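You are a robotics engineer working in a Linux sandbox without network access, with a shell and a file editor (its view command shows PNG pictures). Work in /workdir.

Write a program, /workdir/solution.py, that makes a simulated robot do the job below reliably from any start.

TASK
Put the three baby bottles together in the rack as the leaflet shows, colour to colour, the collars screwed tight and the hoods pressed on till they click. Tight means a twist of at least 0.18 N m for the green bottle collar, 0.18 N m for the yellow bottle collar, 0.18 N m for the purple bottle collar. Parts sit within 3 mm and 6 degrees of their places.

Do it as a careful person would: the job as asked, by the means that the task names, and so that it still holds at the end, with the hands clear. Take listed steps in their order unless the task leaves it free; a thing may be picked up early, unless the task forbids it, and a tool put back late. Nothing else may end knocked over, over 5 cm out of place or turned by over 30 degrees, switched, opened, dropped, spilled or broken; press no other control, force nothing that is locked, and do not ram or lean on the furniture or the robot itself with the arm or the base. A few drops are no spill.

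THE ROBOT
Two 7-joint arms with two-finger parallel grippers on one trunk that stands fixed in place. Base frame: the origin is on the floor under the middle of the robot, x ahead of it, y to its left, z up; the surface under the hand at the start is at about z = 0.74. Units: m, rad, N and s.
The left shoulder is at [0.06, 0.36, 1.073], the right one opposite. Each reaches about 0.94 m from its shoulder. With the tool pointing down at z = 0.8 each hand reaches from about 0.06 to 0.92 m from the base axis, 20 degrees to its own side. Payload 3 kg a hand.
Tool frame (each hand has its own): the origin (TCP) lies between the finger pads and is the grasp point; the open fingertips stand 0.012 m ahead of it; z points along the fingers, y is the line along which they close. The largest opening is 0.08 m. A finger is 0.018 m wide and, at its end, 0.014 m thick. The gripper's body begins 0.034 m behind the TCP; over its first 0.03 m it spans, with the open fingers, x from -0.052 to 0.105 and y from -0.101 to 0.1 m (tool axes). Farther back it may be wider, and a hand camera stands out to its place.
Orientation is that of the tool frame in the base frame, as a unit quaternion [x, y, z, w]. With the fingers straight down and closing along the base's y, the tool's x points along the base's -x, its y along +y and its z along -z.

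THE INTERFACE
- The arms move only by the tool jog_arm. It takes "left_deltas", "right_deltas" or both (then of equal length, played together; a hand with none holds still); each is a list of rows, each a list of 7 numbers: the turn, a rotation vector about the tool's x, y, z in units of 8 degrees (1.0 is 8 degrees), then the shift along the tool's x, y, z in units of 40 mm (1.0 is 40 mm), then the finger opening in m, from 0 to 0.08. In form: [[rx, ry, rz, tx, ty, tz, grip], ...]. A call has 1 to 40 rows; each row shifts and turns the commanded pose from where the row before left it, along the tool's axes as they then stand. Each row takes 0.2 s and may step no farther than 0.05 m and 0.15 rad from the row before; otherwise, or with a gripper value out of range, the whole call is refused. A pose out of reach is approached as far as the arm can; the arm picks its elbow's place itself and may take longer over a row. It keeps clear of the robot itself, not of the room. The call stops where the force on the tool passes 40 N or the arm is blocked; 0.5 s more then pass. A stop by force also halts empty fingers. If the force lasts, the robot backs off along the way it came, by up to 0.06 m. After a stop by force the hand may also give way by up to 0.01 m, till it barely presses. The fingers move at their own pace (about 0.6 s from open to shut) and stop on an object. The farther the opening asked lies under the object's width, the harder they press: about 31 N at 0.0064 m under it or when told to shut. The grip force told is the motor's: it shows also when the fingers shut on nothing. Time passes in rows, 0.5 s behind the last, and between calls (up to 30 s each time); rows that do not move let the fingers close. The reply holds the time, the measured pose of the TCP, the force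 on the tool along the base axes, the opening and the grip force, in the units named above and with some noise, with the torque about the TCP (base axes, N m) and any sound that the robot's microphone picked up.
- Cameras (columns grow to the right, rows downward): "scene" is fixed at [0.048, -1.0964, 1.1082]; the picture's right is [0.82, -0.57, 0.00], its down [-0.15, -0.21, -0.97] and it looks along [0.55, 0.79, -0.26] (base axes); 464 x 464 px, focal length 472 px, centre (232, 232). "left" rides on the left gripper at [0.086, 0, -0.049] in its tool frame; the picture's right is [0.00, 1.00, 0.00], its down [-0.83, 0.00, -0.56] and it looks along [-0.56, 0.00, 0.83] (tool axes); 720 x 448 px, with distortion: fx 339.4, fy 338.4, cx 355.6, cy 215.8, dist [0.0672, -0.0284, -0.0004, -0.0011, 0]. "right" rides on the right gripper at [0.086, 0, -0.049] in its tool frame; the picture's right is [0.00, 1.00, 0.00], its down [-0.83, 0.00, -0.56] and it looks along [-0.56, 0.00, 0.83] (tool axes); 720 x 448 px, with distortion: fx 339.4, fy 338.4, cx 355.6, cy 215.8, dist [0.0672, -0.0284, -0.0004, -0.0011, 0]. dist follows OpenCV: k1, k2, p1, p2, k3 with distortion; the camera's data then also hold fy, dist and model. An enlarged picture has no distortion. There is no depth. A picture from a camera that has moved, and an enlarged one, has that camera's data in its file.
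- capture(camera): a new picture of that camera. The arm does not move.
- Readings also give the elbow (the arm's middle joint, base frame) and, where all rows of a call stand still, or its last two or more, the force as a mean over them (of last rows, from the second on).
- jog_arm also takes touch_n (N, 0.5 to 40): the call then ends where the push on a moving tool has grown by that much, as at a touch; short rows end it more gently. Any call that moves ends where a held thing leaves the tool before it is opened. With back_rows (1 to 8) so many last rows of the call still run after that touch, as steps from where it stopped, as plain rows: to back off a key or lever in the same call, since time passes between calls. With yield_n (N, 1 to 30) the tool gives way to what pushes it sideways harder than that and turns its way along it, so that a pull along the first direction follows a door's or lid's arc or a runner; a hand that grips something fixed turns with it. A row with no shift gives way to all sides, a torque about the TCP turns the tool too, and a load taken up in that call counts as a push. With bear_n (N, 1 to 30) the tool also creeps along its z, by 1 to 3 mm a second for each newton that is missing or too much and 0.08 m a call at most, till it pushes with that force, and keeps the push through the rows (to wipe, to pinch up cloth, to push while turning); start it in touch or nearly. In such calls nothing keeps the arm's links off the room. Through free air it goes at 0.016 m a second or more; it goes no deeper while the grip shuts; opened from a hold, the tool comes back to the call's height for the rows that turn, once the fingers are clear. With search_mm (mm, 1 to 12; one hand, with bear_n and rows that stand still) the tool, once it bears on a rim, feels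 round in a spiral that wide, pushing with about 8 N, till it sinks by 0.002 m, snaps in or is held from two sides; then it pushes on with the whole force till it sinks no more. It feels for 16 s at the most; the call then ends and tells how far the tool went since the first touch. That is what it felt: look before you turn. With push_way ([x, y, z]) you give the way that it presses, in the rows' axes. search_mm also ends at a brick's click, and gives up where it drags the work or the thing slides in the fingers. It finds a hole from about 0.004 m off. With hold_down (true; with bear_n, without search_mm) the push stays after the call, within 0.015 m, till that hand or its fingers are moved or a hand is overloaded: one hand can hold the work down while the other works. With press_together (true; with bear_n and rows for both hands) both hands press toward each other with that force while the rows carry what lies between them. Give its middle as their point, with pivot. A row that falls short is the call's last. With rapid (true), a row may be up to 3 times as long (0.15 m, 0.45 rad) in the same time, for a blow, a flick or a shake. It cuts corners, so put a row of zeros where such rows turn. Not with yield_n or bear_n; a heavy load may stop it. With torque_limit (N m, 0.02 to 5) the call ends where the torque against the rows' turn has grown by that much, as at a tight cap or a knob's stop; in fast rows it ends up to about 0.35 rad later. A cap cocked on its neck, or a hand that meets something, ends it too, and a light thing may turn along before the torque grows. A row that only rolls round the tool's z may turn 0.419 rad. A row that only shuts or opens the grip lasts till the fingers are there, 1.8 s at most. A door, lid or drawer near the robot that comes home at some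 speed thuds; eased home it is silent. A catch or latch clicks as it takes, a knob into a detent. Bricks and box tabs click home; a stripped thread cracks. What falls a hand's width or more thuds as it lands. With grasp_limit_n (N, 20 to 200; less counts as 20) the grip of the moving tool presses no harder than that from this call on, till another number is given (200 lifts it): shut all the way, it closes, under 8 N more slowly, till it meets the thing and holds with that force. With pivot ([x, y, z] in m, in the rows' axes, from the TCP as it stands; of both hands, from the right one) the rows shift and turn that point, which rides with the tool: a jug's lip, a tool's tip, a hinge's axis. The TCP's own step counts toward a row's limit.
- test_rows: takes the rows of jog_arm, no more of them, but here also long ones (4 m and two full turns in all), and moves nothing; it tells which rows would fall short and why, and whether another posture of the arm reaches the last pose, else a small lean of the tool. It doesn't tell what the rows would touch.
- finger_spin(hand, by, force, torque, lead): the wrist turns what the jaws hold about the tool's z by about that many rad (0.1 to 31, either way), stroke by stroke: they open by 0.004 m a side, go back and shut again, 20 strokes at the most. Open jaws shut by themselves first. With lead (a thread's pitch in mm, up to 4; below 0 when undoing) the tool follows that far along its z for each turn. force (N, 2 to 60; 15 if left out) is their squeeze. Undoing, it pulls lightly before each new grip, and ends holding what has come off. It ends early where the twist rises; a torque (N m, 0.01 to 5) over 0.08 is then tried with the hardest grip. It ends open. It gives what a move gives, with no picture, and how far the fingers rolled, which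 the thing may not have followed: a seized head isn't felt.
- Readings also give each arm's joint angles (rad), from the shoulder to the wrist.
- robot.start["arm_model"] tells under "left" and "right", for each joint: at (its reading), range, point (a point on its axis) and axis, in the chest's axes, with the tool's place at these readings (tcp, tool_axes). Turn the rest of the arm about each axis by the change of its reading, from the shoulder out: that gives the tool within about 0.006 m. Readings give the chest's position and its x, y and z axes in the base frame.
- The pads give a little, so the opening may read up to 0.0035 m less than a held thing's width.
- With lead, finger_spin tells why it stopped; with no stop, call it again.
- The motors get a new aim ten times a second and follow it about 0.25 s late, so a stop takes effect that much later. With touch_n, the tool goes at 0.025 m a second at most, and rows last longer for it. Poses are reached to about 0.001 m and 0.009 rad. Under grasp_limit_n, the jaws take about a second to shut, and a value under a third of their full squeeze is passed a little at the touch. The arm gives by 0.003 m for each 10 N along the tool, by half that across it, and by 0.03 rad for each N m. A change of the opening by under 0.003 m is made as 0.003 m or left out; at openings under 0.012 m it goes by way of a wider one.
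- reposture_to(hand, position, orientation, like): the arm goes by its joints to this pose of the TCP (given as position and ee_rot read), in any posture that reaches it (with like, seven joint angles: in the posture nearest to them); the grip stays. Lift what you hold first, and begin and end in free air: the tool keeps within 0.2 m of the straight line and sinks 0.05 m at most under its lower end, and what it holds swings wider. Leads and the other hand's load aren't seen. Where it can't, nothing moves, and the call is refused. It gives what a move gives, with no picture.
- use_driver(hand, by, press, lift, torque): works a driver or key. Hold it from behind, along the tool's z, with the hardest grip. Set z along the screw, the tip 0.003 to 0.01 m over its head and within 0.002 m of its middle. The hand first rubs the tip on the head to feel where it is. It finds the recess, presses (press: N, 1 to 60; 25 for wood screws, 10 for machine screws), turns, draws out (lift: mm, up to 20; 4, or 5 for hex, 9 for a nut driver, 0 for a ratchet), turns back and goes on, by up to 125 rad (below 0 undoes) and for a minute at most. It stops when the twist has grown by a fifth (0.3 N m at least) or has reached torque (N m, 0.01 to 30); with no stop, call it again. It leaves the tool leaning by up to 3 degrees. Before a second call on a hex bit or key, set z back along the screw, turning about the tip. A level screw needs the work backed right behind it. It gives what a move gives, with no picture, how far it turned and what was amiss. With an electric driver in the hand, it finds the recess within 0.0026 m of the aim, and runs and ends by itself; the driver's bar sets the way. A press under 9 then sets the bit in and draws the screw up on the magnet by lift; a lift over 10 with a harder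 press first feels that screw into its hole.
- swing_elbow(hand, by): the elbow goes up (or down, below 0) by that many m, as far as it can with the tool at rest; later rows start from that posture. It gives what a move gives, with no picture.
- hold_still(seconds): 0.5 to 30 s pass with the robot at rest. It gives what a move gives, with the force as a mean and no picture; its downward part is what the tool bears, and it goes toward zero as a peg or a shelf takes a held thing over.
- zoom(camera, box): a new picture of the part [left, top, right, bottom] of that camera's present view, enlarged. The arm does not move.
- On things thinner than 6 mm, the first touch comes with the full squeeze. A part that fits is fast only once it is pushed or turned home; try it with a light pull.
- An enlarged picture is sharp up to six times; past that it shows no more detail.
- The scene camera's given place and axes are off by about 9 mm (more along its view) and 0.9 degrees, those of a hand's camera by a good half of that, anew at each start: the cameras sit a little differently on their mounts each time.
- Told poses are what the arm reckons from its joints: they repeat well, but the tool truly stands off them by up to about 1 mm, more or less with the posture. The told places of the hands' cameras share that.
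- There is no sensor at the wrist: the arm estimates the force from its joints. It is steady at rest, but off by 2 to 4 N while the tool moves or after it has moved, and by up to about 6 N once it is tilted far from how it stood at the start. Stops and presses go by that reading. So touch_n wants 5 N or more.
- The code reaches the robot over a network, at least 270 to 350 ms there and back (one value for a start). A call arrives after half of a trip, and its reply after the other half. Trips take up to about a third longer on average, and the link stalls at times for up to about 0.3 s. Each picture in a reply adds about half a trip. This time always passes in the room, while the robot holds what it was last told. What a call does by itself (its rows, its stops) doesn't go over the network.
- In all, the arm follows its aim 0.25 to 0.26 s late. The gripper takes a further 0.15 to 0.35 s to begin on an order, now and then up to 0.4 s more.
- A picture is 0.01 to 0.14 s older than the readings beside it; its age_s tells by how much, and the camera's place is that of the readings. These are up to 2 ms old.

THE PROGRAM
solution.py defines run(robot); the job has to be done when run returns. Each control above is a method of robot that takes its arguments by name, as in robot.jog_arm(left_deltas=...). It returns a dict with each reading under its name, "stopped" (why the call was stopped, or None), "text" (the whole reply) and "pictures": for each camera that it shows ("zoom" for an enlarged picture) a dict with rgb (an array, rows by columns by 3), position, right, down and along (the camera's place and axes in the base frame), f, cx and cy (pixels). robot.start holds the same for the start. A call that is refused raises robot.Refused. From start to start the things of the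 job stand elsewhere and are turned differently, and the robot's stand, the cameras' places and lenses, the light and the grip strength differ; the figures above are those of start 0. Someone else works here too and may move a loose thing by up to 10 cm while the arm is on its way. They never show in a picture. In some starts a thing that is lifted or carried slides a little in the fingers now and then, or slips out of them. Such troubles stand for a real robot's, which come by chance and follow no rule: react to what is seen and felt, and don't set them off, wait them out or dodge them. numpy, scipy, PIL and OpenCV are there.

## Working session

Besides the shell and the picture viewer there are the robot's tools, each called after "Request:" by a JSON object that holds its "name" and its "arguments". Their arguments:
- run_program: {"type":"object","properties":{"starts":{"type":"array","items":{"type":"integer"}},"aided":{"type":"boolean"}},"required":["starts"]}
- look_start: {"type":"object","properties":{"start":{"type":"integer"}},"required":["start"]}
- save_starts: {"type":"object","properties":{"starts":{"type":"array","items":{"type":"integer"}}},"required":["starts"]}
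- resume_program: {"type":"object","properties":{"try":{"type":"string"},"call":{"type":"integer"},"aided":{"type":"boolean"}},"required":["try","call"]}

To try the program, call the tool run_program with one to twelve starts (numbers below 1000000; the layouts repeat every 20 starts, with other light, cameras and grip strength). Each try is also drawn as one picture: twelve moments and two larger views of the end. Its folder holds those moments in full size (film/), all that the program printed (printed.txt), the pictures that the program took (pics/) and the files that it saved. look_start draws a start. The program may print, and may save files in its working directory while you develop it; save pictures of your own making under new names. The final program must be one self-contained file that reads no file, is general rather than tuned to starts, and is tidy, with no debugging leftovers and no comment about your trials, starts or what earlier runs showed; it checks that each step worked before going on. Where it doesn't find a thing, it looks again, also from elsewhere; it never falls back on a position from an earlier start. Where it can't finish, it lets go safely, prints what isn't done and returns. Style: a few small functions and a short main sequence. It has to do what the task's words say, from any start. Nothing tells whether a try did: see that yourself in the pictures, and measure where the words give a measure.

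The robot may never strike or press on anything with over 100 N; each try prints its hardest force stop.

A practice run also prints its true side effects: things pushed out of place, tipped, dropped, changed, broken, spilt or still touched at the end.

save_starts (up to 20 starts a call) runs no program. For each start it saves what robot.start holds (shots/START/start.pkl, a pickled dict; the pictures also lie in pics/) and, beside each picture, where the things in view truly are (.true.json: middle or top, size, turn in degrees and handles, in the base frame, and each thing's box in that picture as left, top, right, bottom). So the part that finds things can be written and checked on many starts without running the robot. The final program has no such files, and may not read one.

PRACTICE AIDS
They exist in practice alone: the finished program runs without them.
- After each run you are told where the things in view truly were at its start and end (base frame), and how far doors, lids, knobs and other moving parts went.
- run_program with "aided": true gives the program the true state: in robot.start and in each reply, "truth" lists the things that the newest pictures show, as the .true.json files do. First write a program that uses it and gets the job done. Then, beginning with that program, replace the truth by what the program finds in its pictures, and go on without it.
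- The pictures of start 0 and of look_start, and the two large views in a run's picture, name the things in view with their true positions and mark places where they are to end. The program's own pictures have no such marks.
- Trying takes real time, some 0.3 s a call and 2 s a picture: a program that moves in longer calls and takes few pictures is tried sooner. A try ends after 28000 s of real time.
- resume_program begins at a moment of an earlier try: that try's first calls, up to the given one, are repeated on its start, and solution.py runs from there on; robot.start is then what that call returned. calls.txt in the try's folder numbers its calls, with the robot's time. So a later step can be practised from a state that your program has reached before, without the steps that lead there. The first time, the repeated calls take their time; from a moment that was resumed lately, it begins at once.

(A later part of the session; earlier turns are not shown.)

```bash
cd /workdir; cat src/60_plan.py src/70_job.py
```

```text
# ---------------------------------------------------------------- ways to hold a part

@dataclass
class Handling:
    """In mm and N: where the pads take a part and how it goes on, by heights above the bottle's foot."""
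    pads: float           # height of the pads' middle on the part
    widths: tuple         # between which the jaws stop on it
    openings: tuple       # of the jaws as they come and go: roomy, and narrow
    lead: float           # height on the part of the rim that has to find its way
    entry: float          # the part's foot when that rim arrives
    seat: float           # the part's foot when it is in place
    leeway: float = 3     # by how much the hand may stop short of that
    sway: float = 0       # radius of the circles that help it past an edge
    closing: float = 0    # the opening asked to hold it
    squeeze: float = 200
    soft: bool = False
    depth: float = 3      # how far out along the fingers the pads' middle lies
    dip: float = 0        # of the loosened jaws, to get them off it


HANDLING = {"bottle": Handling(109, (32, 39), (60, 46), 0, 22, 0),
            "ring": Handling(47, (48, 53), (72, 61), 44, 74, 54, depth=1.7, dip=3),
            "straw": Handling(89.5, (9, 13), (48, 24), 73, 50, 32.5),
            "teat": Handling(13, (18, 30), (52, 44), 0, 131, 120, leeway=6, sway=1.5, closing=22, soft=True),
            "collar": Handling(14, (40, 49), (66, 56), 0, 122, 111, leeway=1.3, sway=1.5),
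            "hood": Handling(22, (40, 49), (66, 56), 0, 124, 116, squeeze=20, soft=True)}
ORDER = list(HANDLING)
HOVER = 0.06
MOST_TILT, MOST_BANK = 55 * DEG, 20 * DEG
AWKWARD = 3  # the cost of a hold from which it pays to move the part first


@dataclass(eq=False)
class Hold:
    """The jaws on a part, and a stance in which an arm might take or leave it so."""
    cost: float
    grip: np.ndarray      # the part's pose in the tool frame
    opening: float
    widths: tuple
    fits: bool            # whether the part can go onto a bottle in this hold
    swing: float = 0      # by how much the shutting jaws turn the part into line
    part: Thing = None
    arm: Arm = None
    stance: np.ndarray = None
    sight: tuple = None   # how the camera saw the part when the jaws had shut

    def __lt__(self, other):
        return self.cost < other.cost


@cache
def hand_points(opening):
    """Points on the faces of the hand that look along the fingers."""
    half = opening / 2 / MM
    faces = [(-9, 9, half + 14, 12), (-10, 10, half + 19, -2), (-11, 11, half + 27, -16), (-19, 19, 101, -34),
             (-52, -30, 17, -45), (75, 110, 13, -49), (30, 75, 6, -68), (-45, 45, 100, -108), (-80, 80, 80, -170)]
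    return np.vstack([box(np.linspace(x0, x1, int((x1 - x0) / cell) + 2), np.linspace(-y, y, int(2 * y / cell) + 2), (z,))
                      for x0, x1, y, z in faces for cell in [6 if z > -60 else 20]])


def upright_tilt(grip):
    """The tilt of the tool at which a held part stands upright."""
    return np.arctan2(-grip[0, 2], -grip[2, 2])


def lowered(kind, grip, tilt, spot=(0, 0), yaw=0.0):
    """The stance in which a held part touches the table at a spot."""
    held = Thing(kind, None, tool_pose(stance_at((0, 0, 0), yaw, tilt)) @ grip)
    return stance_at((*(spot - held.middle()[:2]), TABLE - held.corners()[:, 2].min()), yaw, tilt)


def put_down_tilts(kind, grip):
    """The tool's tilt at which a held part rests on the table the usual way, and the nearest that the hand has room for."""
    ideal = min((wrapped(upright_tilt(grip) + sign * RESTS[kind][0][1] * DEG) for sign in (-1, 1)), key=abs)
    for tilt in np.linspace(np.clip(ideal, -MOST_TILT, MOST_TILT), 0, 15):
        if moved(tool_pose(lowered(kind, grip, tilt)), hand_points(0.02))[:, 2].min() > TABLE + 2.5 * MM:
            break
    return ideal, tilt


@dataclass
class Pads:
    """In mm and degrees: one place for the pads on a part."""
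    point: tuple          # between them, on the part
    depth: float          # how far out along the fingers that lies
    openings: tuple
    widths: tuple
    cost: float = 0
    fits: bool = False
    swing: float = 0
    spins: tuple = tuple(np.arange(0, 360, 7.5))  # the turns about the part's axis that will do


def pad_places(kind, slant):
    """Where the pads can take a part with the fingers at a slant to its axis."""
    handling, angle = HANDLING[kind], slant * DEG
    usual = Pads((0, 0, handling.pads), handling.depth, handling.openings, handling.widths, 0.2 * (slant != 0), slant == 0)
    if kind == "straw":
        if abs(slant) < 85:
            knob = handling.pads + 12 * np.cos(angle) + 9 * abs(np.sin(angle))
            yield replace(usual, point=(0, 0, knob), depth=0, cost=abs(slant - 40) * DEG, fits=abs(slant) <= 50)
        for height, swing in product((44, 30, 22), (0, -35, 35, -60, 60)) if abs(slant) >= 60 else ():
            if height + abs(swing) < 85:
                openings = (abs(swing) * 0.8 + 8,) if swing else (36, 18)
                yield Pads((0, 0, height), 9, openings, (4, 8), 1.5 - height / 88 + abs(swing) / 35, swing=swing)
    elif kind == "ring":
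        for skew in (0, -15, 15, -30, 30) if abs(slant) <= 45 else ():
            yield replace(usual, cost=abs(skew) / 30, spins=(skew, skew + 180))
        for side, spin in product((-1, 1), (-90, 90)) if abs(slant) >= 60 else ():
            yield Pads((side * 49, -6 * np.sign(spin * slant), 22), 3, (24, 18), (3.5, 9), spins=(spin,))
    elif kind != "bottle" or abs(slant) <= 95:
        yield usual
        if abs(slant) > 45:
            yield replace(usual, depth=8, cost=0.8)


@cache
def holds_on(kind):
    """All ways to hold a kind of part, and for each the tool's pose in the part's frame."""
    holds = []
    for slant in range(-180, 180, 5):
        for pads in pad_places(kind, slant):
            hand, point = shift(z=pads.depth * MM) @ turn(y=slant * DEG - np.pi), shift(*np.multiply(pads.point, -MM))
            grips = [hand @ turn(z=-spin * DEG) @ point for spin in pads.spins]
            ideal, tilt = put_down_tilts(kind, grips[0])
            cost = pads.cost + 0.3 * abs(tilt) + ((ideal - tilt) / (30 * DEG)) ** 2
            holds += [Hold(cost + extra, grip, opening * MM, pads.widths, pads.fits, pads.swing * DEG)
                      for grip in grips for opening, extra in zip(pads.openings, (0, 0.4))]
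    return holds, np.linalg.inv([hold.grip for hold in holds])


# ---------------------------------------------------------------- room for the hand

MARGINS = np.array([3, 6, 10, 16, 25]) * MM


class Relief:
    """Height map of some things on the table, widened by each of the MARGINS."""
    CELL, CORNER, SIZE = 2.5 * MM, np.array([-0.05, -1.2]), (560, 960)

    def __init__(self, things):
        self.top = np.zeros(self.SIZE, np.float32)
        pieces = [moved(thing.pose, piece) for thing in things for _, group in SHAPES[thing.kind] for piece in group]
        for piece in sorted(pieces, key=lambda piece: piece[:, 2].max()):
            outline = cv2.convexHull(np.column_stack(self.cells(piece)[::-1]))
            cv2.fillConvexPoly(self.top, outline, float(piece[:, 2].max()))
        sizes = 2 * np.round(MARGINS / self.CELL).astype(int) + 1
        self.widened = [np.maximum(TABLE + min(margin / 4, 2 * MM), min(margin, 8 * MM) +
                                   cv2.dilate(self.top, cv2.getStructuringElement(cv2.MORPH_ELLIPSE, (size, size))))
                        for margin, size in zip(MARGINS, sizes)]

    def cells(self, points):
        cells = np.round((points[:, :2] - self.CORNER) / self.CELL)
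        return tuple(np.clip(cells, 0, np.subtract(self.SIZE, 1)).astype(np.int32).T)

    def depth(self, points):
        """How deep points dip into the widest relief; below 0 if they are clear of it."""
        return np.max(self.widened[-1][self.cells(points)] - points[:, 2])

    def has_room(self, thing):
        """Whether a thing on the table stays well clear of all else."""
        return self.widened[3][self.cells(thing.corners())].max() < TABLE + 5 * MM

    def clearance(self, stance, opening):
        """The widest margin that the hand keeps at a stance, and on its way straight down to it."""
        points = moved(tool_pose(stance), hand_points(opening))
        cells = self.cells(points)
        return next((margin for margin, top in zip(MARGINS[::-1], self.widened[::-1]) if np.all(top[cells] < points[:, 2])), 0)


def ranked(holds, relief):
    """Of holds in the order of their cost, those that the arm reaches clear of the relief, the best first."""
    rated = []
    for hold in holds:
        while rated and rated[0].cost < hold.cost + 0.2 + 8 * MM / MARGINS[-1]:
            yield heapq.heappop(rated)
        clearance = relief.clearance(hold.stance, hold.opening)
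        for turns in (-1, 0, 1) if clearance else ():
            stance = np.array([*hold.stance[:3], wrapped(hold.stance[3]) + 2 * np.pi * turns, *hold.stance[4:]])
            strain = hold.arm.strain(stance)
            if strain < np.inf and hold.arm.strain(stance + UP * HOVER) < np.inf:
                heapq.heappush(rated, replace(hold, cost=hold.cost + strain + 8 * MM / clearance, stance=stance))
    yield from sorted(rated)


def swung(tools, angles):
    """Tool poses, each turned by an angle about the vertical through its fingertips."""
    turns, tips = np.tile(np.eye(4), (len(tools), 1, 1)), tools @ [0, 0, 9 * MM, 1]
    turns[:, :3, :3] = Rotation.from_rotvec(np.outer(angles, [0, 0, 1])).as_matrix()
    turns[:, :, 3] += tips - np.einsum("nij,nj->ni", turns, tips)
    return turns @ tools


def grasps(arm, part, relief, to_fit=False, tried=()):
    """The holds in which an arm can take a part, the best first. Those like a tool pose already tried come late."""
    holds, tools = holds_on(part.kind)
    tools = swung(part.pose @ tools, [hold.swing for hold in holds])
    slope, bank = np.arccos(np.clip(-tools[:, 2, 2], -1, 1)), np.arcsin(np.clip(abs(tools[:, 2, 1]), 0, 1))
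    costs = [hold.cost for hold in holds] + 0.5 * slope + 3 * bank
    for old in tried:
        alike = (tools[:, :3, 1] @ old[:3, 1]) ** 2 + ramp(tools[:, :3, 2] @ old[:3, 2], np.cos(20 * DEG), 1)
        costs += 0.7 * alike * (np.linalg.norm(tools[:, :3, 3] - old[:3, 3], axis=1) < 0.012)
    possible = (slope < MOST_TILT + DEG) & (bank < MOST_BANK)
    possible &= [not to_fit or (hold.fits and not part.askew) for hold in holds]
    roomy = (k for k in np.argsort(costs)
             if possible[k] and (not holds[k].swing or relief.has_room(replace(part, pose=tools[k] @ holds[k].grip))))
    return ranked((replace(holds[k], cost=costs[k], part=part, arm=arm, stance=stance_of(tools[k])) for k in roomy), relief)


def first_in_reach(*rankings):
    """The best hold whose stance the robot finds no fault with, or None."""
    failed = []
    for hold in heapq.merge(*rankings):
        if len(failed) < 15 and all(np.linalg.norm((hold.stance - old) * [10, 10, 10, 1, 1, 1]) > 0.2 for old in failed):
            if hold.arm.reaches(hold.stance + UP * 2 * HOVER, hold.stance):
                return hold
            failed.append(hold.stance)
    return None


# ---------------------------------------------------------------- the table and what is on it

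class Bench:
    """What is known about the table, and the moves that depend on it."""

    def __init__(self, robot):
        self.arms = [Arm(robot, name) for name in ("left", "right")]
        self.fitter = self.rack = self.safe_area = None
        self.fixtures, self.loose, self.seats, self.tight = [], [], {}, set()
        self.stacks = {colour: [] for colour in COLOURS}
        self.tried = []        # tool poses at which the present part has been taken or missed
        self.last_seen = None  # where a part has just gone missing
        self.sweeps = 0        # searches of the whole table that were in vain

    def parts(self):
        return self.loose + [part for stack in self.stacks.values() for part in stack]

    def things(self):
        return self.fixtures + self.parts()

    def missing(self):
        return list((Counter(PARTS) - Counter((part.kind, part.colour) for part in self.parts())).elements())

    def progress(self, colour):
        """How many steps are done on a bottle; screwing the collar counts as half a step."""
        return len(self.stacks[colour]) - 0.5 * (len(self.stacks[colour]) == 5 and colour not in self.tight)

    def lose(self, part):
        self.loose.remove(part)
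        self.last_seen = part.middle()[:2]

    def under(self, part):
        """The colour of the place in the rack that a part is over, if any."""
        return next((colour for colour, seat in self.seats.items()
                     if np.linalg.norm((part.middle() - seat[:3, 3])[:2]) < 0.015), None)

    def move_seat(self, colour, change):
        self.seats[colour] = change @ self.seats[colour]
        for part in self.stacks[colour]:
            part.pose = change @ part.pose

    def relief(self, without):
        """The relief without one part, and without the bottle that it is over."""
        left_out = [without] + self.stacks.get(self.under(without), [])
        return Relief([thing for thing in self.things() if thing not in left_out])

    def finished_bottles(self):
        """The room that the bottles will take up in the rack."""
        return [Thing(kind, colour, seat @ shift(z=HANDLING[kind].seat * MM) @ turn(z=np.pi / 2))
                for colour, seat in self.seats.items() for kind in ("bottle", "ring", "hood")]

    def park(self, but=None):
        for arm in self.arms:
            if arm is not but and np.linalg.norm(arm.stance() - arm.home) > 0.05:
                self.travel(arm, arm.home)

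    def travel(self, arm, goal):
        """Go to a stance over the top of everything on the way, with the other arm out of the way."""
        if goal is not arm.home:
            self.park(but=arm)
        start, points, load = arm.stance(), hand_points(WIDE_OPEN), arm.hold and arm.hold.part
        if load:
            points = np.vstack([points, Thing(load.kind, None, arm.hold.grip).corners()])
        relief = Relief([thing for thing in self.things() if thing is not load])
        floor = max([TABLE] + [part.top() for part in self.loose if not load])
        path = np.linspace(start, goal, 3 * int(np.linalg.norm((goal - start) * [1, 1, 0, 0.1, 0.1, 0.1]) / 0.042) + 4)
        hands = [moved(tool_pose(stance), points) for stance in path]
        rises = [max(0, relief.depth(hand) + 0.012, floor - hand[:, 2].min() + 0.012) for hand in hands]
        heights = maximum_filter1d(path[:, 2] + rises, 7)
        path[:, 2] = np.minimum(np.maximum.accumulate(heights), np.maximum.accumulate(heights[::-1])[::-1])
        arm.move(*path[::3], goal)

    def look_from_above(self, arm, place, yaw):
        stance = stance_at((place[0] - 0.1 * np.cos(yaw), place[1] - 0.1 * np.sin(yaw), HIGH), yaw, -15 * DEG)
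        for _ in range(12):
            stance[3] = np.clip(stance[3], *arm.yaw_range(stance) + [0.3, -0.3])
            if arm.strain(stance) > 0.4:
                stance[:2] += 0.15 * (arm.shoulder[:2] + [0.45, 0] - stance[:2])
        with suppress(FellShort):
            self.travel(arm, stance)
        if not arm.hold and arm.opening < WIDE_OPEN:
            arm.open(WIDE_OPEN)
        view = arm.look()
        if arm.hold:
            view.hide(arm.hold.part)
        return view

    def look_round(self, arm, place):
        """Three pictures of a place from above, from new sides after each search in vain."""
        ahead = heading(place[:2] - arm.shoulder[:2]) + wrapped(self.sweeps * 25 * DEG, 70 * DEG)
        return [self.look_from_above(arm, place, ahead + angle * DEG) for angle in (70, 0, -70)]

    def fit_all(self, views, reaches, doubt=0.01):
        """Find how the cameras sit on their mounts, along with the places of all that they show."""
        unknowns = {thing: freedom(thing, doubt) for thing in self.things() if thing.kind != "leaflet"}
        fit(views, {**unknowns, **{view.eye: (None, MOUNT_SPREAD) for view in views}}, reaches)

    def find_rack(self, views):
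        for spread in (0, 0.3, 0.55):
            for arm in self.arms:
                views.append(self.look_from_above(arm, (0.6, arm.side * (0.08 + spread)), 0))
            rack, score = find_fixture("rack", views, [])
            if score > 0.4:
                return rack
        raise Trouble("the rack is nowhere to be seen")

    def survey(self):
        """Find the rack, the other fixtures and the parts."""
        for arm in self.arms:
            arm.move(arm.stance() + UP * max(0, HIGH - arm.stance()[2]))
        views = []
        centre = self.find_rack(views).middle()
        self.fitter = min(self.arms, key=lambda arm: np.linalg.norm(arm.shoulder - centre))
        for arm in sorted(self.arms, key=lambda arm: arm is self.fitter):
            for ahead, aside, yaw in ((-0.03, 0.36, 0), (0.1, 0.36, -80), (0.05, 0.33, 70)):
                views.append(self.look_from_above(arm, centre[:2] + [ahead, arm.side * aside], arm.side * yaw * DEG))
        self.take_stock(views)
        if self.missing():
            self.search(lambda: not self.missing())
        self.safe_area = cv2.convexHull(np.float32([thing.middle()[:2] for thing in self.things()]))

    def take_stock(self, views):
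        for kind in FIXTURES:
            fixture, score = find_fixture(kind, views, self.fixtures)
            if score > 0.3 or kind == "rack":
                self.fixtures.append(fixture)
        self.rack = self.fixtures[0]
        for sure, any_way in ((0.75, False), (0.7, False), (0.55, False), (0.6, True)):
            self.fit_all(views, (8, 5, 3))
            for arm in self.arms:
                arm.eye.blur = 17
            self.loose += find_parts(self.missing(), views, self.things(), sure, any_way)
        self.fit_all(views, (3, 2))

    def study_rack(self):
        """From close above the rack, refine the fitter's camera and tell each hole's colour by its tag."""
        arm, views, centre = self.fitter, [], self.rack.middle()
        low, high = arm.yaw_range(centre)
        for yaw in np.linspace(low + 0.15, high - 0.15, 4):
            with suppress(FellShort):
                self.travel(arm, stance_at((*centre[:2], TABLE + 0.2), yaw))
            views.append(arm.look())

        def tag_score(choice):
            tags = moved(choice[0], box((-43,), HOLES, (30,)))
            return sum(view.sample(view.paint[colour] * view.open, view.project(tag[None, None])[0]).item()
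                       for view in views for tag, colour in zip(tags, choice[1]))

        self.rack.pose, colours = max(product(either_way(self.rack), permutations(COLOURS)), key=tag_score)
        if tag_score((self.rack.pose, colours)) < 4:
            raise Trouble("the rack's tags can't be read")
        self.fit_all(views, (8, 4, 2), doubt=2 * MM)
        arm.eye.blur = 9
        self.seats = {colour: self.rack.pose @ shift(0, y * MM, 8 * MM) for colour, y in zip(colours, HOLES)}

    def follow_rack(self):
        """Look for the rack again, in case it has been moved with all that is in it."""
        rack, score = find_fixture("rack", self.look_round(self.fitter, self.rack.middle()), [])
        pose = max(either_way(rack), key=lambda pose: pose[:3, 0] @ self.rack.pose[:3, 0])
        if score > 0.3 and np.abs(rack.corners().mean(axis=0) - self.rack.corners().mean(axis=0)).max() > 4 * MM:
            for colour in COLOURS:
                self.move_seat(colour, pose @ np.linalg.inv(self.rack.pose))
            self.rack.pose = pose

    def review(self, views, sure=0.8, any_way=False):
        """Follow up parts that are missing or have been moved."""
        gone = [part for part in self.loose if absent(part, views)]
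        wanted = self.missing() + [(part.kind, part.colour) for part in (gone if any_way else self.loose)]
        for new in find_parts(wanted, views, [thing for thing in self.things() if thing not in gone], sure, any_way):
            twins = [part for part in self.loose if (part.kind, part.colour) == (new.kind, new.colour)
                     and (part.askew or np.linalg.norm(part.middle() - new.middle()) < 0.14)]
            if (new.kind, new.colour) in self.missing():
                self.loose.append(new)
            elif twins:
                twin = min(twins, key=lambda part: (part not in gone, np.linalg.norm(part.middle() - new.middle())))
                twin.pose, twin.askew = new.pose, new.askew

    def search(self, found):
        """Look for missing parts from above until found(): where one was last seen, then all over the table."""
        centre = self.rack.middle()[:2]
        places = [] if self.last_seen is None else [self.last_seen]
        places += sorted((centre + offset for offset in ((-0.15, 0), (-0.1, -0.45), (0.15, -0.4), (0.15, 0.4), (-0.1, 0.4))),
                         key=lambda place: np.linalg.norm(place - (places + [centre])[0]))
        for place in places:
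            arm = min(self.arms, key=lambda arm: np.linalg.norm(arm.shoulder[:2] - place) - 0.15 * (arm is self.fitter))
            self.review(self.look_round(arm, place), max(0.55, 0.72 - 0.09 * self.sweeps), any_way=True)
            if found():
                self.last_seen, self.sweeps = None, 0
                return
        self.sweeps += 1
```

```bash
cd /workdir; cat src/80_steps.py src/90_main.py
```

```text
# ---------------------------------------------------------------- taking parts and putting them down

def follow(part, view):
    """Refine the place of a resting part; tells whether it is still about there."""
    seen = replace(part)
    fit([view], {seen: freedom(seen)}, (14, 8, 4, 2))
    LOG("follow", seen, view)
    if agreement(seen, [view]) < 0.45 or np.linalg.norm(seen.middle() - part.middle()) > 0.012:
        return False
    part.pose = seen.pose
    return True


def sight(arm, view, grip, spread):
    """The held part's pose in the tool frame as a picture makes it look, and how well the picture bears it out."""
    seen = replace(arm.hold.part, pose=arm.tool() @ grip)
    fit([view], {seen: (arm.tool(), np.multiply(spread, [MM, MM, MM, DEG, DEG, DEG]))}, (20, 12, 6, 3, 2))
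    LOG("sight", seen, view)
    return np.linalg.inv(arm.tool()) @ seen.pose, view.support(seen)[0]


def check_grip(arm, view):
    """Follow any slide of the held part in the fingers since they shut."""
    hold, slanted = arm.hold, abs(upright_tilt(arm.hold.grip)) > 10 * DEG
    before, sharpness = hold.sight
    now, support = sight(arm, view, before, (2 * slanted, 0, 4, 0, 3 * slanted, 0))
    slid, lead = now @ np.linalg.inv(before) @ hold.grip, [0, 0, HANDLING[hold.part.kind].lead * MM]
    LOG("grip", arm, slid, hold.grip, support, sharpness)
    if support > 0.5 * sharpness and np.linalg.norm(moved(slid, lead) - moved(hold.grip, lead)) > 1.3 * MM:
        hold.grip, hold.part.pose = slid, arm.tool() @ slid


def take(bench, hold):
    """From just above a part, go down and shut the jaws on it."""
    arm, handling = hold.arm, HANDLING[hold.part.kind]
    bench.tried.append(tool_pose(hold.stance))
    arm.move(hold.stance + UP * (HOVER - 0.015))
    for above in (8 * MM, 0):
        if not arm.nudge(hold.stance[:3] + [0, 0, above] - arm.read("position"), step=5 * MM, touch_n=9):
            arm.ease_off()
            break
    arrived = arm.read("position")[2] < hold.stance[2] + 2.5 * MM
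    width = arm.shut(handling.closing * MM, handling.squeeze) if arrived else 0
    LOG("picked", hold, arm)
    if not hold.widths[0] < width < hold.widths[1]:
        arm.let_go(hold.opening)
        bench.lose(hold.part)
        raise Trouble(f"the jaws didn't get hold of the {hold.part}")
    miss = np.linalg.inv(arm.tool()) @ tool_pose(hold.stance)
    arm.hold = replace(hold, grip=shift(miss[0, 3], 0, miss[2, 3]) @ turn(y=miss[0, 2]) @ hold.grip)


def pick(bench, hold):
    """Look at a part from just above its hold, take it and lift it."""
    arm, part, expected = hold.arm, hold.part, hold.part.pose
    arm.opening = hold.opening
    bench.travel(arm, hold.stance + UP * HOVER)
    view = arm.look()
    if not follow(part, view):
        bench.lose(part)
    bench.review([view])
    stance = stance_of(part.pose @ np.linalg.inv(expected) @ tool_pose(hold.stance), hold.stance[3])
    if part not in bench.loose or np.linalg.norm(stance[:3] - hold.stance[:3]) > 0.015:
        raise Trouble(f"the {part} isn't where it was")
    if not bench.relief(without=part).clearance(stance, hold.opening):
        raise Trouble(f"something is in the way of the {part}")
    take(bench, replace(hold, stance=stance))
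    if hold.fits and arm is bench.fitter and not HANDLING[part.kind].soft:
        arm.hold.sight = sight(arm, arm.look(), arm.hold.grip, (2, 0.5, 3, 0.5, 3, part.kind == "ring"))
    arm.nudge([0, 0, 0.025], step=0.01)


def free_spots(bench, relief, arm):
    """Places among the things on the table, with room around them, that this arm and the fitter reach; the best first."""
    room = cv2.distanceTransform((relief.top == 0).astype(np.uint8), cv2.DIST_L2, 5) * relief.CELL
    spots = np.array(list(product(np.arange(0.3, 0.9, 0.02), np.arange(-0.8, 0.8, 0.02))))
    inside = np.array([cv2.pointPolygonTest(bench.safe_area, tuple(spot), True) for spot in spots])
    spans = np.array([np.linalg.norm(spots - each.shoulder[:2], axis=1) for each in (arm, bench.fitter)])
    cost = 0.15 * np.sum(ramp(abs(spans - 0.52), 0.13, 0.43), axis=0) - np.minimum(room[relief.cells(spots)], 0.1)
    cost += 0.02 * np.linalg.norm(spots - bench.rack.middle()[:2], axis=1) + 0.02 * ramp(inside, 0.04, 0) + (inside < -0.005)
    for _ in range(12):
        best = spots[cost.argmin()]
        cost[np.linalg.norm(spots - best, axis=1) < 0.05] = np.inf
        yield best


def at_rest(hold, spot, yaw):
    """A held part as it will lie or stand once it has been let go at a spot."""
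    ideal = put_down_tilts(hold.part.kind, hold.grip)[0]
    return replace(hold.part, askew=False, pose=tool_pose(lowered(hold.part.kind, hold.grip, ideal, spot, yaw)) @ hold.grip)


def ways_to_put_down(bench, hold):
    """Stances in which to leave a held part so that the fitter can take it as it needs, the best first."""
    kind, ways = hold.part.kind, []
    relief = Relief([thing for thing in bench.things() if thing is not hold.part] + bench.finished_bottles())
    tilt = put_down_tilts(kind, hold.grip)[1]
    for count, spot in enumerate(free_spots(bench, relief, hold.arm)):
        stances = [lowered(kind, hold.grip, tilt, spot, yaw) for yaw in np.arange(0, 360, 30) * DEG]
        for way in ranked([replace(hold, cost=0.1 * count, stance=stance) for stance in stances], relief):
            placed = at_rest(hold, spot, way.stance[3])
            if relief.has_room(placed):
                ways.append(way)
                way.cost += next((then.cost for then in grasps(bench.fitter, placed, relief, True)), 10)
                if kind not in ("ring", "straw"):
                    break
        if count >= 4 and any(way.cost < 10 for way in ways):
            break
    return sorted(ways)


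def put_down(bench, arm):
    """Leave the held part on the table, or else where it was taken, and see that it stays behind."""
    hold, part = arm.hold, arm.hold.part
    stance = (first_in_reach(ways_to_put_down(bench, hold)) or hold).stance
    bench.travel(arm, stance + UP * 0.015)
    arm.nudge(stance[:3] - [0, 0, 2.5 * MM] - arm.read("position"), step=2.5 * MM, touch_n=6)
    LOG("passed", hold, arm)
    arm.let_go(hold.opening, HANDLING[part.kind].dip * MM)
    part.pose, part.askew = at_rest(hold, part.middle()[:2], stance[3]).pose, False
    view = arm.look()
    if not follow(part, view):
        if arm.shut(squeeze=20):
            arm.hold = hold
            raise Trouble(f"the {part} clings to a finger")
        bench.lose(part)
        bench.review([view])


def pass_over(bench, parts):
    """Put one of some parts where the fitter can take it as it needs, or else a neighbour that is in the way."""
    def distance(other):
        return min(np.linalg.norm(other.middle() - part.middle()) for part in parts)

    bench.park()
    neighbours = sorted((other for other in bench.loose if 0 < distance(other) < 0.15), key=distance)
    for group in [parts] + [[other] for other in neighbours]:
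        hold = first_in_reach(*(grasps(arm, part, bench.relief(without=part), False, bench.tried)
                                for part in group for arm in bench.arms))
        if hold:
            pick(bench, hold)
            return put_down(bench, hold.arm)
    raise Trouble(f"there is no way to take the {parts[0]}")


def make_room(bench):
    """Move those parts away from the rack that will be much harder to get at once it is full."""
    def least_cost(part, others):
        relief = Relief(others)
        return next((hold.cost for hold in heapq.merge(*(grasps(arm, part, relief) for arm in bench.arms))), np.inf)

    for part in list(bench.loose):
        beside = abs(moved(np.linalg.inv(bench.rack.pose), part.middle()))
        if part.kind != "bottle" and part in bench.loose and np.all(beside[:2] < (0.14, 0.3)) and not bench.under(part):
            later = [other for other in bench.loose if other is not part and ORDER.index(other.kind) >= ORDER.index(part.kind)]
            then = least_cost(part, bench.fixtures + bench.finished_bottles() + later)
            if then > 1.8 and then > 1 + least_cost(part, [thing for thing in bench.things() if thing is not part]):
                pass_over(bench, [part])


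# ---------------------------------------------------------------- fitting parts

def fitting_stance(hold, seat, foot, yaw):
    """The stance with the held part upright over a seat, its foot so many mm above the bottle's."""
    lead, stance = HANDLING[hold.part.kind].lead, stance_at((0, 0, 0), yaw, upright_tilt(hold.grip))
    stance[:3] = moved(seat, [0, 0, (foot + lead) * MM]) - moved(tool_pose(stance) @ hold.grip, [0, 0, lead * MM])
    return stance


def fitting_yaws(bench, hold):
    if hold.part.kind != "ring":
        return np.arange(0, 360, 15) * DEG
    handles = heading((tool_pose(np.zeros(6)) @ hold.grip)[:3, 0])
    return heading(bench.rack.pose[:3, 1]) - handles + np.array([0, np.pi])


def upright_on(seat, part, foot):
    """The pose of a part upright over a seat and turned as it is, its foot so many mm above the bottle's."""
    return shift(*moved(seat, [0, 0, foot * MM])) @ turn(z=heading(part.pose[:3, 0]))


def way_to(part, seat, foot):
    """The shift that brings a part over a seat, its foot so many mm above the bottle's."""
    lead = HANDLING[part.kind].lead
    return moved(seat, [0, 0, (foot + lead) * MM]) - moved(part.pose, [0, 0, lead * MM])


def aim(bench, colour, view):
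    """Bring a bottle's place up to date by what shows on top of it, or by the rack; tells whether that is as expected."""
    stack = bench.stacks[colour]
    mark = [bench.rack, *(part for part in stack if part.kind in ("bottle", "straw", "teat"))][-1]
    seen = replace(mark, kind="capped teat" if len(stack) > 4 else "seated straw" if len(stack) == 3 else mark.kind)
    fit([view], {seen: (shift(*mark.middle()), np.array([4 * MM, 4 * MM, 0, 0, 0, 0]))}, (14, 8, 4, 2))
    support, share = view.support(seen)
    LOG("aim", replace(seen, kind=mark.kind), view, (seen.pose - mark.pose)[:3, 3], support, share)
    expected = support > (0.18 if mark.kind == "bottle" else 0.5)
    if expected and share > 0.55 and mark is not bench.rack:
        bench.move_seat(colour, seen.pose @ np.linalg.inv(mark.pose))
    return share < 0.2 or (expected and np.linalg.norm(seen.pose - mark.pose) < (3 if mark is bench.rack else 9) * MM)


def line_up(arm, seat):
    """Bring the held part to just above where it meets the bottle."""
    part = arm.hold.part
    for above, step in ((7, 5 * MM), (3.5, 2 * MM)):
        if not arm.nudge(way_to(part, seat, HANDLING[part.kind].entry + above), step, touch_n=9):
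            break
    LOG("entry", part, arm, way_to(part, seat, HANDLING[part.kind].entry))


def insert(arm, seat):
    """Lower the held part into its place, in small circles where it tends to catch; tells whether it got there."""
    part, handling = arm.hold.part, HANDLING[arm.hold.part.kind]
    for sway in (handling.sway, handling.sway, 2.2, 2.2):
        way = way_to(part, seat, handling.seat - 3)
        heights = np.linspace(0, way[2], int(np.clip(-way[2] / MM / (0.45 if sway else 2.5), 2, 39)) + 1)[1:]
        radii, angles = sway * MM * ramp(heights - way[2], 4 * MM, 6.5 * MM), np.arange(len(heights)) * 60 * DEG
        path = np.column_stack([way[0] + radii * np.cos(angles), way[1] + radii * np.sin(angles), heights])
        arm.slide(np.diff(path, axis=0, prepend=0), touch_n=10)
        LOG("depth", part, arm, way_to(part, seat, handling.seat))
        if way_to(part, seat, handling.seat)[2] > -handling.leeway * MM:
            return True
        if way_to(part, seat, handling.seat - 3)[2] - way[2] < 2 * MM:
            line_up(arm, seat)
    return False


def press_on(arm):
    """Press the held hood down, harder and harder; tells whether it clicked."""
    arm.clicked = False
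    arm.nudge([0, 0, -0.018], step=2 * MM, touch_n=6)
    for push in (22, 26, 30):
        if not arm.clicked:
            arm.wait(8, bear_n=push, grasp_limit_n=push)
    for _ in range(3):
        if not arm.clicked:
            arm.nudge([0, 0, -1.2 * MM])
    return arm.clicked


def inspect(bench, part, colour, view):
    """Measure a part just fitted, and by it the bottle's axis; tells whether the part sits in its place."""
    seen = replace(part)
    fit([view], {seen: (part.pose, np.array([MM, MM, 0, 0, 0, (part.kind == "ring") * 5 * DEG]))}, (8, 4, 2))
    off = (seen.pose - part.pose)[:3, 3]
    LOG("inspect", seen, view, off)
    support = view.support(seen)[0]
    sits = support > 0.25 and np.linalg.norm(off) < (4 if part.kind == "straw" else 2.5) * MM
    if part.kind not in ("ring", "straw") and (sits or support > 0.7):
        bench.move_seat(colour, shift(*off * 0.7))
    if sits:
        part.pose = upright_on(bench.seats[colour], seen, HANDLING[part.kind].seat)
    return sits


def settle(bench, colour):
    """Fit the part that the fitter holds right over a bottle, let go and see that it sits.

    A collar or a hood may have taken hold of the bottle, so it is never carried away again."""
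    arm, seat, home = bench.fitter, bench.seats[colour], False
    hold, part, handling = arm.hold, arm.hold.part, HANDLING[arm.hold.part.kind]
    with suppress(Dropped):
        line_up(arm, seat)
        home = press_on(arm) if part.kind == "hood" else insert(arm, seat)
        if not home and part.kind not in ("collar", "hood"):
            arm.nudge(way_to(part, seat, handling.entry + 15) * [0, 0, 1])
            raise Trouble(f"the {part} doesn't go into its place")
        if not home and part.kind == "collar":
            arm.nudge(way_to(part, seat, handling.seat), step=2 * MM, touch_n=6)
    bench.tried.append(arm.tool())
    arm.let_go(hold.opening, handling.dip * MM)
    part.pose = upright_on(seat, part, handling.seat)
    if not (home and (inspect(bench, part, colour, arm.look()) or part.kind == "hood")):
        raise Trouble(f"the {part} doesn't sit in its place")
    bench.loose.remove(part)
    bench.stacks[colour].append(part)
    bench.tried.clear()


def put_on(bench, colour):
    """Carry the part in the fitter's hand to a bottle, take aim and fit it."""
    arm, stack = bench.fitter, bench.stacks[colour]
    hold, handling = arm.hold, HANDLING[arm.hold.part.kind]
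    for last_look in (False, True):
        seat, relief = bench.seats[colour], Relief([thing for thing in bench.things() if thing not in stack + [hold.part]])
        stances = [fitting_stance(hold, seat, handling.seat, yaw) for yaw in fitting_yaws(bench, hold)]
        way = first_in_reach(ranked([replace(hold, cost=0, stance=stance) for stance in stances], relief))
        if not way:
            raise Trouble(f"the {hold.part} can't be brought to the rack in this hold")
        over = (max(thing.top() for thing in stack + [bench.rack]) - seat[2, 3]) / MM + 22
        over -= handling.lead if hold.part.kind == "ring" else 0
        bench.travel(arm, fitting_stance(hold, seat, over, way.stance[3]))
        view = arm.look()
        if hold.sight and not last_look:
            check_grip(arm, view)
        view.hide(hold.part)
        if aim(bench, colour, view) or last_look:
            break
        bench.follow_rack()
    arm.move(fitting_stance(hold, bench.seats[colour], over - 10, way.stance[3]))
    settle(bench, colour)


# ---------------------------------------------------------------- screwing

TIGHT, TIGHT_FOOT, PITCH, COLLAR_OPENING = 0.27, 104, 3, 0.058


def unseat_collar(bench, colour, reason):
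    """Count a collar as lying loose on its bottle, so that it is taken and seated anew."""
    collar = bench.stacks[colour].pop()
    collar.pose = upright_on(bench.seats[colour], collar, HANDLING["collar"].seat)
    bench.loose.append(collar)
    raise Trouble(f"the {collar} {reason}")


def grip_collar(bench, colour, turning):
    """Take the collar on a bottle by its upper step, with room in the wrist to turn it so far; tells the room."""
    arm, collar = bench.fitter, bench.stacks[colour][-1]
    place = np.array([*bench.seats[colour][:2, 3], collar.pose[2, 3] + 26.5 * MM])
    low, high = arm.yaw_range(place)
    stance = stance_at(place, min(high, max(arm.stance()[3], low + turning)))
    if np.linalg.norm(arm.stance()[:3] - place) > 0.015:
        arm.opening = COLLAR_OPENING
        bench.travel(arm, stance + UP * 0.045)
    else:
        arm.roll(arm.stance()[3] - stance[3])
    arm.move(stance + UP * 2 * MM)
    arm.nudge(place - arm.read("position"), step=2 * MM)
    if not 39 < arm.shut() < 49:
        arm.let_go(COLLAR_OPENING)
        unseat_collar(bench, colour, "can't be gripped to turn it")
    return arm.stance()[3] - low


def turn_collar(bench, colour, push):
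    """One stroke of the wrist, with the bottle pressed into the rack to hold it."""
    arm, collar, room = bench.fitter, bench.stacks[colour][-1], grip_collar(bench, colour, 2 * np.pi)
    before, lowest = arm.stance()[3], bench.seats[colour][2, 3] + TIGHT_FOOT * MM
    arm.wait(4, bear_n=push)
    arm.roll(room, bear_n=push)
    collar.pose[2, 3] = max(lowest, collar.pose[2, 3] - PITCH * MM * (before - arm.stance()[3]) / (2 * np.pi))
    LOG("stroke", colour, arm, before, [], (collar.pose[2, 3] - lowest) / MM)
    arm.release(COLLAR_OPENING)
    return collar.pose[2, 3] > lowest


def final_twist(bench, colour):
    """Press hard and turn a collar on in small steps; tells the twist that it bears."""
    arm, twists = bench.fitter, []
    grip_collar(bench, colour, 100 * DEG)
    before = arm.stance()[3]
    for push in (12, 18):
        arm.wait(4, bear_n=push)
    arm.roll(50 * DEG, step=0.1, bear_n=22)
    for _ in range(7):
        arm.roll(5 * DEG, bear_n=22)
        twists.append(arm.read("moment")[2])
    LOG("stroke", colour, arm, before, twists, 0)
    arm.release(COLLAR_OPENING)
    return np.mean(twists)


def screw_tight(bench, colour):
    """Turn a collar down its thread, and on until the twist is well over what is asked."""
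    for _ in range(5):
        if not turn_collar(bench, colour, 13):
            break
    for push in (16, 19, 22, 22):
        if final_twist(bench, colour) > TIGHT:
            return
        turn_collar(bench, colour, push)
    unseat_collar(bench, colour, "doesn't get tight")


def handle_angle(bench, colour):
    """By how much the handles of a bottle are turned off the rack's length, anticlockwise; its collar has to be down."""
    arm, ring = bench.fitter, bench.stacks[colour][1]
    bench.travel(arm, stance_at(moved(bench.seats[colour], [0, 0, 0.2]), arm.stance()[3]))
    view = arm.look()
    if not aim(bench, colour, view):
        unseat_collar(bench, colour, "hasn't gone down its thread")
    poses = [bench.seats[colour] @ shift(z=HANDLING["ring"].seat * MM) @ turn(z=yaw) for yaw in np.arange(0, 180, 6) * DEG]
    ring.pose = max(poses, key=lambda pose: np.sum(view.edges(replace(ring, pose=pose), 6)[3]))
    fit([view], {ring: (ring.pose, np.array([MM, MM, 0, 0, 0, 5 * DEG]))}, (8, 4, 2))
    LOG("handles", ring, view)
    return wrapped(heading(ring.pose[:3, 0]) - heading(bench.rack.pose[:3, 1]), np.pi)


def align_handles(bench, colour):
    """Turn the whole bottle by its collar, in the tightening sense, until the handles lie along the rack."""
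    for _ in range(4):
        angle = handle_angle(bench, colour)
        if abs(angle) < 2.5 * DEG:
            return
        grip_collar(bench, colour, angle % np.pi + 40 * DEG)
        bench.fitter.roll(angle % np.pi - 0.5 * DEG, step=0.2)
        bench.fitter.let_go(COLLAR_OPENING)
    raise Trouble(f"the handles of the {colour} bottle don't lie along the rack")


# ---------------------------------------------------------------- the job

def free_hands(bench):
    """Put down whatever is still held."""
    for arm in bench.arms:
        if arm.hold and arm.grips():
            put_down(bench, arm)
        elif arm.hold:
            bench.lose(arm.hold.part)
            arm.open(arm.hold.opening)
        arm.ease_off()


def add_part(bench, kind, colour):
    """Fit a part to a bottle, or else bring it to where the fitter can take it as it needs."""
    def candidates():
        return [part for part in bench.loose if part.kind == kind and part.colour in (colour, "blue", "beige")]

    if not candidates():
        bench.search(candidates)
    if not candidates():
        raise Trouble(f"no {kind} for the {colour} bottle is to be seen")
    arm, seat = bench.fitter, bench.seats[colour]
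    perched = [part for part in candidates() if bench.under(part) == colour and part.lean() < 30 * DEG]
    for part in perched:
        part.pose, part.askew = upright_on(seat, part, -way_to(part, seat, 0)[2] / MM), False
    bench.park(but=arm)
    hold = first_in_reach(*(grasps(arm, part, bench.relief(without=part), True, bench.tried)
                            for part in perched or candidates()))
    if not hold or (hold.cost > AWKWARD and not bench.tried and not perched):
        pass_over(bench, candidates())
    elif perched:
        arm.opening = hold.opening
        bench.travel(arm, hold.stance + UP * HOVER)
        take(bench, hold)
        settle(bench, colour)
    else:
        pick(bench, hold)
        put_on(bench, colour)


def advance(bench, colour):
    """Set right what has gone wrong before, then get on with the next step of the leaflet for one bottle."""
    free_hands(bench)
    if bench.missing() and bench.last_seen is not None and not bench.sweeps:
        bench.search(lambda: not bench.missing())
    done = bench.progress(colour)
    if done < 2:
        make_room(bench)
    if done == 4.5:
        screw_tight(bench, colour)
        align_handles(bench, colour)
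        bench.tight.add(colour)
    else:
        add_part(bench, ORDER[int(done)], colour)


def assemble(bench):
    """Take each step on all three bottles before the next; screw a collar as soon as it is on."""
    tries = Counter()
    while steps := [step for step in ((bench.progress(colour), colour) for colour in COLOURS)
                    if step[0] < len(ORDER) and tries[step] < 14]:
        step = min(steps, key=lambda step: (int(step[0]), tries[step] // 5))
        tries[step] += 1
        try:
            advance(bench, step[1])
        except Trouble as trouble:
            print(f"Trouble: {trouble}")


def run(robot):
    bench = Bench(robot)
    LOG("start", bench)
    try:
        bench.survey()
        bench.study_rack()
        LOG("survey", bench)
        assemble(bench)
    except (Trouble, robot.Refused) as trouble:
        print(f"Trouble: {trouble}")
    for step in (free_hands, free_hands, Bench.park):
        with suppress(Trouble, robot.Refused):
            step(bench)
    for colour in COLOURS:
        if bench.progress(colour) < len(ORDER):
            print(f"Not done: the {colour} bottle, from its {ORDER[int(bench.progress(colour))]} on")
```

```bash
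cd /workdir; ls -t /tmp/*.py | head; cat dev/hook.py; cat dev/resume.py; cat /tmp/x.py
```

```text
/tmp/x.py
/tmp/e.py
/tmp/t.py
/tmp/d57.py
/tmp/a2.py
/tmp/a.py
/tmp/cal.py
/tmp/b.py
/tmp/f2.py
/tmp/g.py


# ======== practice only ========
import pickle, time, traceback
np.set_printoptions(precision=1, suppress=True, linewidth=200)
class Spy:
    def __init__(s, robot): s.r, s.start, s.n, s.clock, s.truth, s.Refused, s.t0 = robot, robot.start, 0, 0, [], robot.Refused, time.time()
    def __getattr__(s, name):
        def call(**k):
            r = getattr(s.r, name)(**k); s.n += 1; s.clock = r.get('clock', s.clock)
            if name == 'capture': s.truth = r.get('truth', [])
            extra = [l for l in r['text'].split('\n') if l.startswith(('heard', 'search')) or 'first touch' in l]
            if name == 'test_rows' and 'fall short' in r['text']: out('  test', r['text'][:170])
            if r['stopped'] or extra:
                h = 'left' if 'left_deltas' in k else 'right'
                out('  STOP' if r['stopped'] else '  note', str(r['stopped']).replace('the force on the tool changed by as much as was asked', 'touch').split(';')[0][:120], [e[:200] for e in extra], {a: b for a, b in k.items() if 'deltas' not in a and a != 'push_way'}, r.get(h + '_position'), r.get(h + '_ft_force'), r.get(h + '_gripper_width'))
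            return r
        return call
SPY = BENCH = None; NV = 0
LOGF = open('log.txt', 'w')
def out(*a): print(f'[{SPY.n} {SPY.clock:.0f}s]', *a, file=LOGF, flush=True)
_print = print
def print(*a, **k):
    if 'file' not in k and SPY: out('PRINT', *a)
    _print(*a, **k)
def terr(t):
    c = [x for x in SPY.truth if t.kind in x['name'] and (t.kind != 'bottle' or 'baby' in x['name']) and (t.colour in x['name'] or t.kind in ('teat', 'straw'))]
    if not c: return ''
    x = min(c, key=lambda x: np.linalg.norm(t.middle() - x['centre']))
    return f"err {(t.middle() - x['centre']) * 1000} tilt {np.degrees(np.arccos(min(1, t.pose[2, 2]))):.1f}/{x.get('tilt', 0)}" + (f" yaw {np.degrees(heading(t.pose[:3, 0])):.1f}/{x['yaw']}" if t.kind == 'ring' else '')
_look = Arm.look
def look(arm):
    v = _look(arm); v.n = SPY.n; v.truth = SPY.truth
    v.meta = dict(hand=arm.name, tool=arm.tool(), width=float(arm.read('gripper_width')), eye=arm.eye.pose, blur=arm.eye.blur, truth=SPY.truth, things=[(t.kind, t.colour, t.pose.copy(), t.askew) for t in BENCH.things()],
                  load=arm.hold and (arm.hold.part.kind, arm.hold.part.colour, arm.hold.part.pose), seats=dict(BENCH.seats), tags=[])
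    VIEWS[v.n] = v.meta
    return v
VIEWS = {}
_move = Arm.move
def move(arm, *stances):
    try: _move(arm, *stances)
    except Trouble as t:
        if not isinstance(t, Dropped): out('  SHORT', arm.name, 'goal', stances[-1][:3] * 1000, np.degrees(stances[-1][3:]), 'at', arm.stance()[:3] * 1000, np.degrees(arm.stance()[3:]), arm.reply[arm.name + '_joint angles'], arm.reply['text'][:300].replace('\n', ' | '))
        raise
Arm.move = move
Arm.look = look
def LOG(tag, *a):
    global BENCH
    if tag == 'start': BENCH = a[0]; return
    for v in a:
        if isinstance(v, View): v.meta['tags'].append((tag, a[0].kind, a[0].colour, a[0].pose))
    sup = lambda: 'sup %.2f seen %.2f' % a[1].support(a[0]) + f' pic {a[1].n}'
    if tag == 'survey':
        out('survey', len(BENCH.loose), BENCH.missing(), [(f.kind, f.pose[:2, 3] * 1000) for f in BENCH.fixtures], [(m.eye.pose[:3, 3] * 1000, np.degrees(Rotation.from_matrix(m.eye.pose[:3, :3]).as_rotvec()) * 10) for m in BENCH.arms], 'real %.0f' % (time.time() - SPY.t0))
    elif tag in ('follow', 'axis', 'handles'): out(tag, a[0], a[0].middle() * 1000, sup(), terr(a[0]))
    elif tag in ('picked', 'passed'): out(tag, a[0].part, 'ASKEW' * a[0].part.askew, a[1].name, a[1].read('position') * 1000, np.degrees(a[1].stance()[3:]), 'slant %.0f open %.0f cost %.1f w %.1f' % (np.degrees(upright_tilt(a[0].grip)), a[0].opening * 1000, a[0].cost, 1000 * a[1].read('gripper_width')))
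    elif tag == 'sight': pass
    elif tag == 'aim': out(tag, a[0], 'off', a[2] * 1000, 'sup %.2f seen %.2f' % a[3:5], f'pic {a[1].n}', terr(a[0]) if a[0].colour else '', '| load', terr(BENCH.fitter.hold.part) if BENCH.fitter.hold else '')
    elif tag == 'grip':
        m, g1, g0 = a[:3]; T = m.tool(); t = m.hold.part; L = [0, 0, HANDLING[t.kind].lead * MM]; d = (moved(g1, L) - moved(g0, L)) * 1000
        out(tag + (' SLID' if np.linalg.norm(d) > 1.3 else ''), t, d, 'lean %.1f' % np.degrees(upright_tilt(g1) - upright_tilt(g0)), 'sup %.2f/%.2f' % a[3:5], f'pic {SPY.n}', terr(Thing(t.kind, t.colour, T @ g1)), '| before', terr(Thing(t.kind, t.colour, T @ g0)), np.degrees(m.stance()[3:]))
    elif tag in ('entry', 'depth'): out(tag, a[2] * 1000, 'F', a[1].read('ft_force'))
    elif tag == 'inspect': out(tag, a[0], 'off', a[2] * 1000, sup(), terr(a[0]))
    elif tag == 'stroke': out(tag, a[0], 'turned %.0f' % np.degrees(a[2] - a[1].stance()[3]), np.round(np.array(a[3]) * 100), 'left %.1f' % a[4], a[1].read('position') * 1000, a[1].read('ft_force'), 'w %.1f' % (1000 * a[1].read('gripper_width')))
    else: out(tag, *a)
_run = run
def run(robot):
    global SPY
    SPY = Spy(robot)
    try: _run(SPY)
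    except Exception: out(traceback.format_exc()); raise
    finally:
        out('end real %.0f cpu %.0f' % (time.time() - SPY.t0, time.process_time())); pickle.dump(VIEWS, open('views.pkl', 'wb'))

# ======== resumed experiments ========
def rebuild(robot, run, n):
    global BENCH
    M = pickle.load(open(f'/workdir/runs/{run}/views.pkl', 'rb')); m = M[max(k for k in M if k <= n)]
    first = pickle.load(open(f'/workdir/shots/{int(run.split("start")[1].split("_")[0]) % 20}/start.pkl', 'rb'))
    robot.start = {**first, **robot.start}
    b = BENCH = Bench(robot)
    T = [Thing(*t) for t in m['things']]; b.fixtures = [t for t in T if t.kind not in MIDDLE]; b.rack = b.fixtures[0]; b.seats = dict(m['seats'])
    b.fitter = b.arms[1]; load = None
    for a in b.arms:
        last = M[max(k for k in M if k <= n and M[k]['hand'] == a.name)]; a.eye = Eye(last['eye'], last['blur']); a.opening = float(a.read('gripper_width'))
        if last is m and m['load']:
            load = next(t for t in T if np.allclose(t.pose, m['load'][2])); h = HANDLING[load.kind]
            a.hold = Hold(0, np.linalg.inv(m['tool']) @ load.pose, h.openings[0] * MM, h.widths, True, 0, load, a, stance_of(m['tool'])); a.opening = h.closing * MM
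    for t in sorted((t for t in T if t.kind in MIDDLE), key=lambda t: ORDER.index(t.kind)):
        next((b.stacks[c] for c, s in b.seats.items() if np.linalg.norm((t.middle() - s[:3, 3])[:2]) < .01 and t is not load), b.loose).append(t)
    b.safe_area = cv2.convexHull(np.float32([t[2][:2, 3] for t in M[min(k for k in M if M[k]['seats'])]['things']]))
    return b
def true(name):
    return [(np.array(x['centre']) * 1000, x.get('tilt'), x['yaw']) for x in SPY.truth if name in x['name']]
def state(tag, arm, *names):
    rd = arm.read('position') * 1000, np.degrees(arm.stance()[3:]), 'F', arm.read('ft_force'), 'M', arm.read('moment') * 100, 'w %.1f' % (1000 * arm.read('gripper_width')), arm.reply['stopped']
    arm.look(); out(tag, *rd, *[true(n) for n in names])
def _run(robot):
    b = rebuild(robot, '035_start101', 438); arm = b.fitter; arm.opening = 0
    collar = b.stacks['green'][-1]; seat = b.seats['green']; collar.pose[2, 3] = seat[2, 3] + 106 * MM
    out(seat[:3, 3] * 1000, [str(t) for t in b.stacks['green']])
    def rel():
        arm.look(); c, t = true('green bottle collar')[0], true('green banded')[0]
        return 'rel %.0f bottle %.0f tilt %s collar %s' % (wrapped((c[2] - t[2]) * DEG) / DEG, t[2], t[1], c[0])
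    def press(F):
        for _ in range(4):
            d = F - arm.read('ft_force')[2]
            if abs(d) > 2: arm.nudge([0, 0, -np.clip(d / 3000, -.003, .003)])
    def steps(tag, n, step):
        R = []
        for _ in range(n):
            arm.roll(step * DEG); R.append([*arm.read('ft_force'), *arm.read('moment') * 100])
        R = np.array(R); out(tag, 'Mz', R[:, 5].round().astype(int), 'mean', R.mean(0), 'p', arm.read('position') * 1000, 'yaw %.0f' % (arm.stance()[3] / DEG), rel())
    def regrip(): arm.release(COLLAR_OPENING); grip_collar(b, 'green', 2 * np.pi)
    arm.release(COLLAR_OPENING); arm.roll(-280 * DEG)
    steps('rest', 6, 0); steps('free', 14, 5); steps('free', 8, 20); steps('rest', 6, 0); steps('back', 8, -5)
    grip_collar(b, 'green', 2 * np.pi); steps('gripped', 4, 0)
    for k in range(5): press(5); steps('5N', 3, 18)
    collar.pose[2, 3] = seat[2, 3] + 104 * MM
    regrip()
    for F in (5, 9, 13, 18, 24):
        press(F); steps(f'{F}N', 11, 5)
    regrip(); press(22); steps('22N still', 5, 0)
    for side in range(6):
        arm.nudge([0, -1.2 * MM * (side > 0), 0]); press(22); steps(f'side {side}', 9, 5)
    arm.release(COLLAR_OPENING); arm.roll(-100 * DEG); steps('free', 14, 5)
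```

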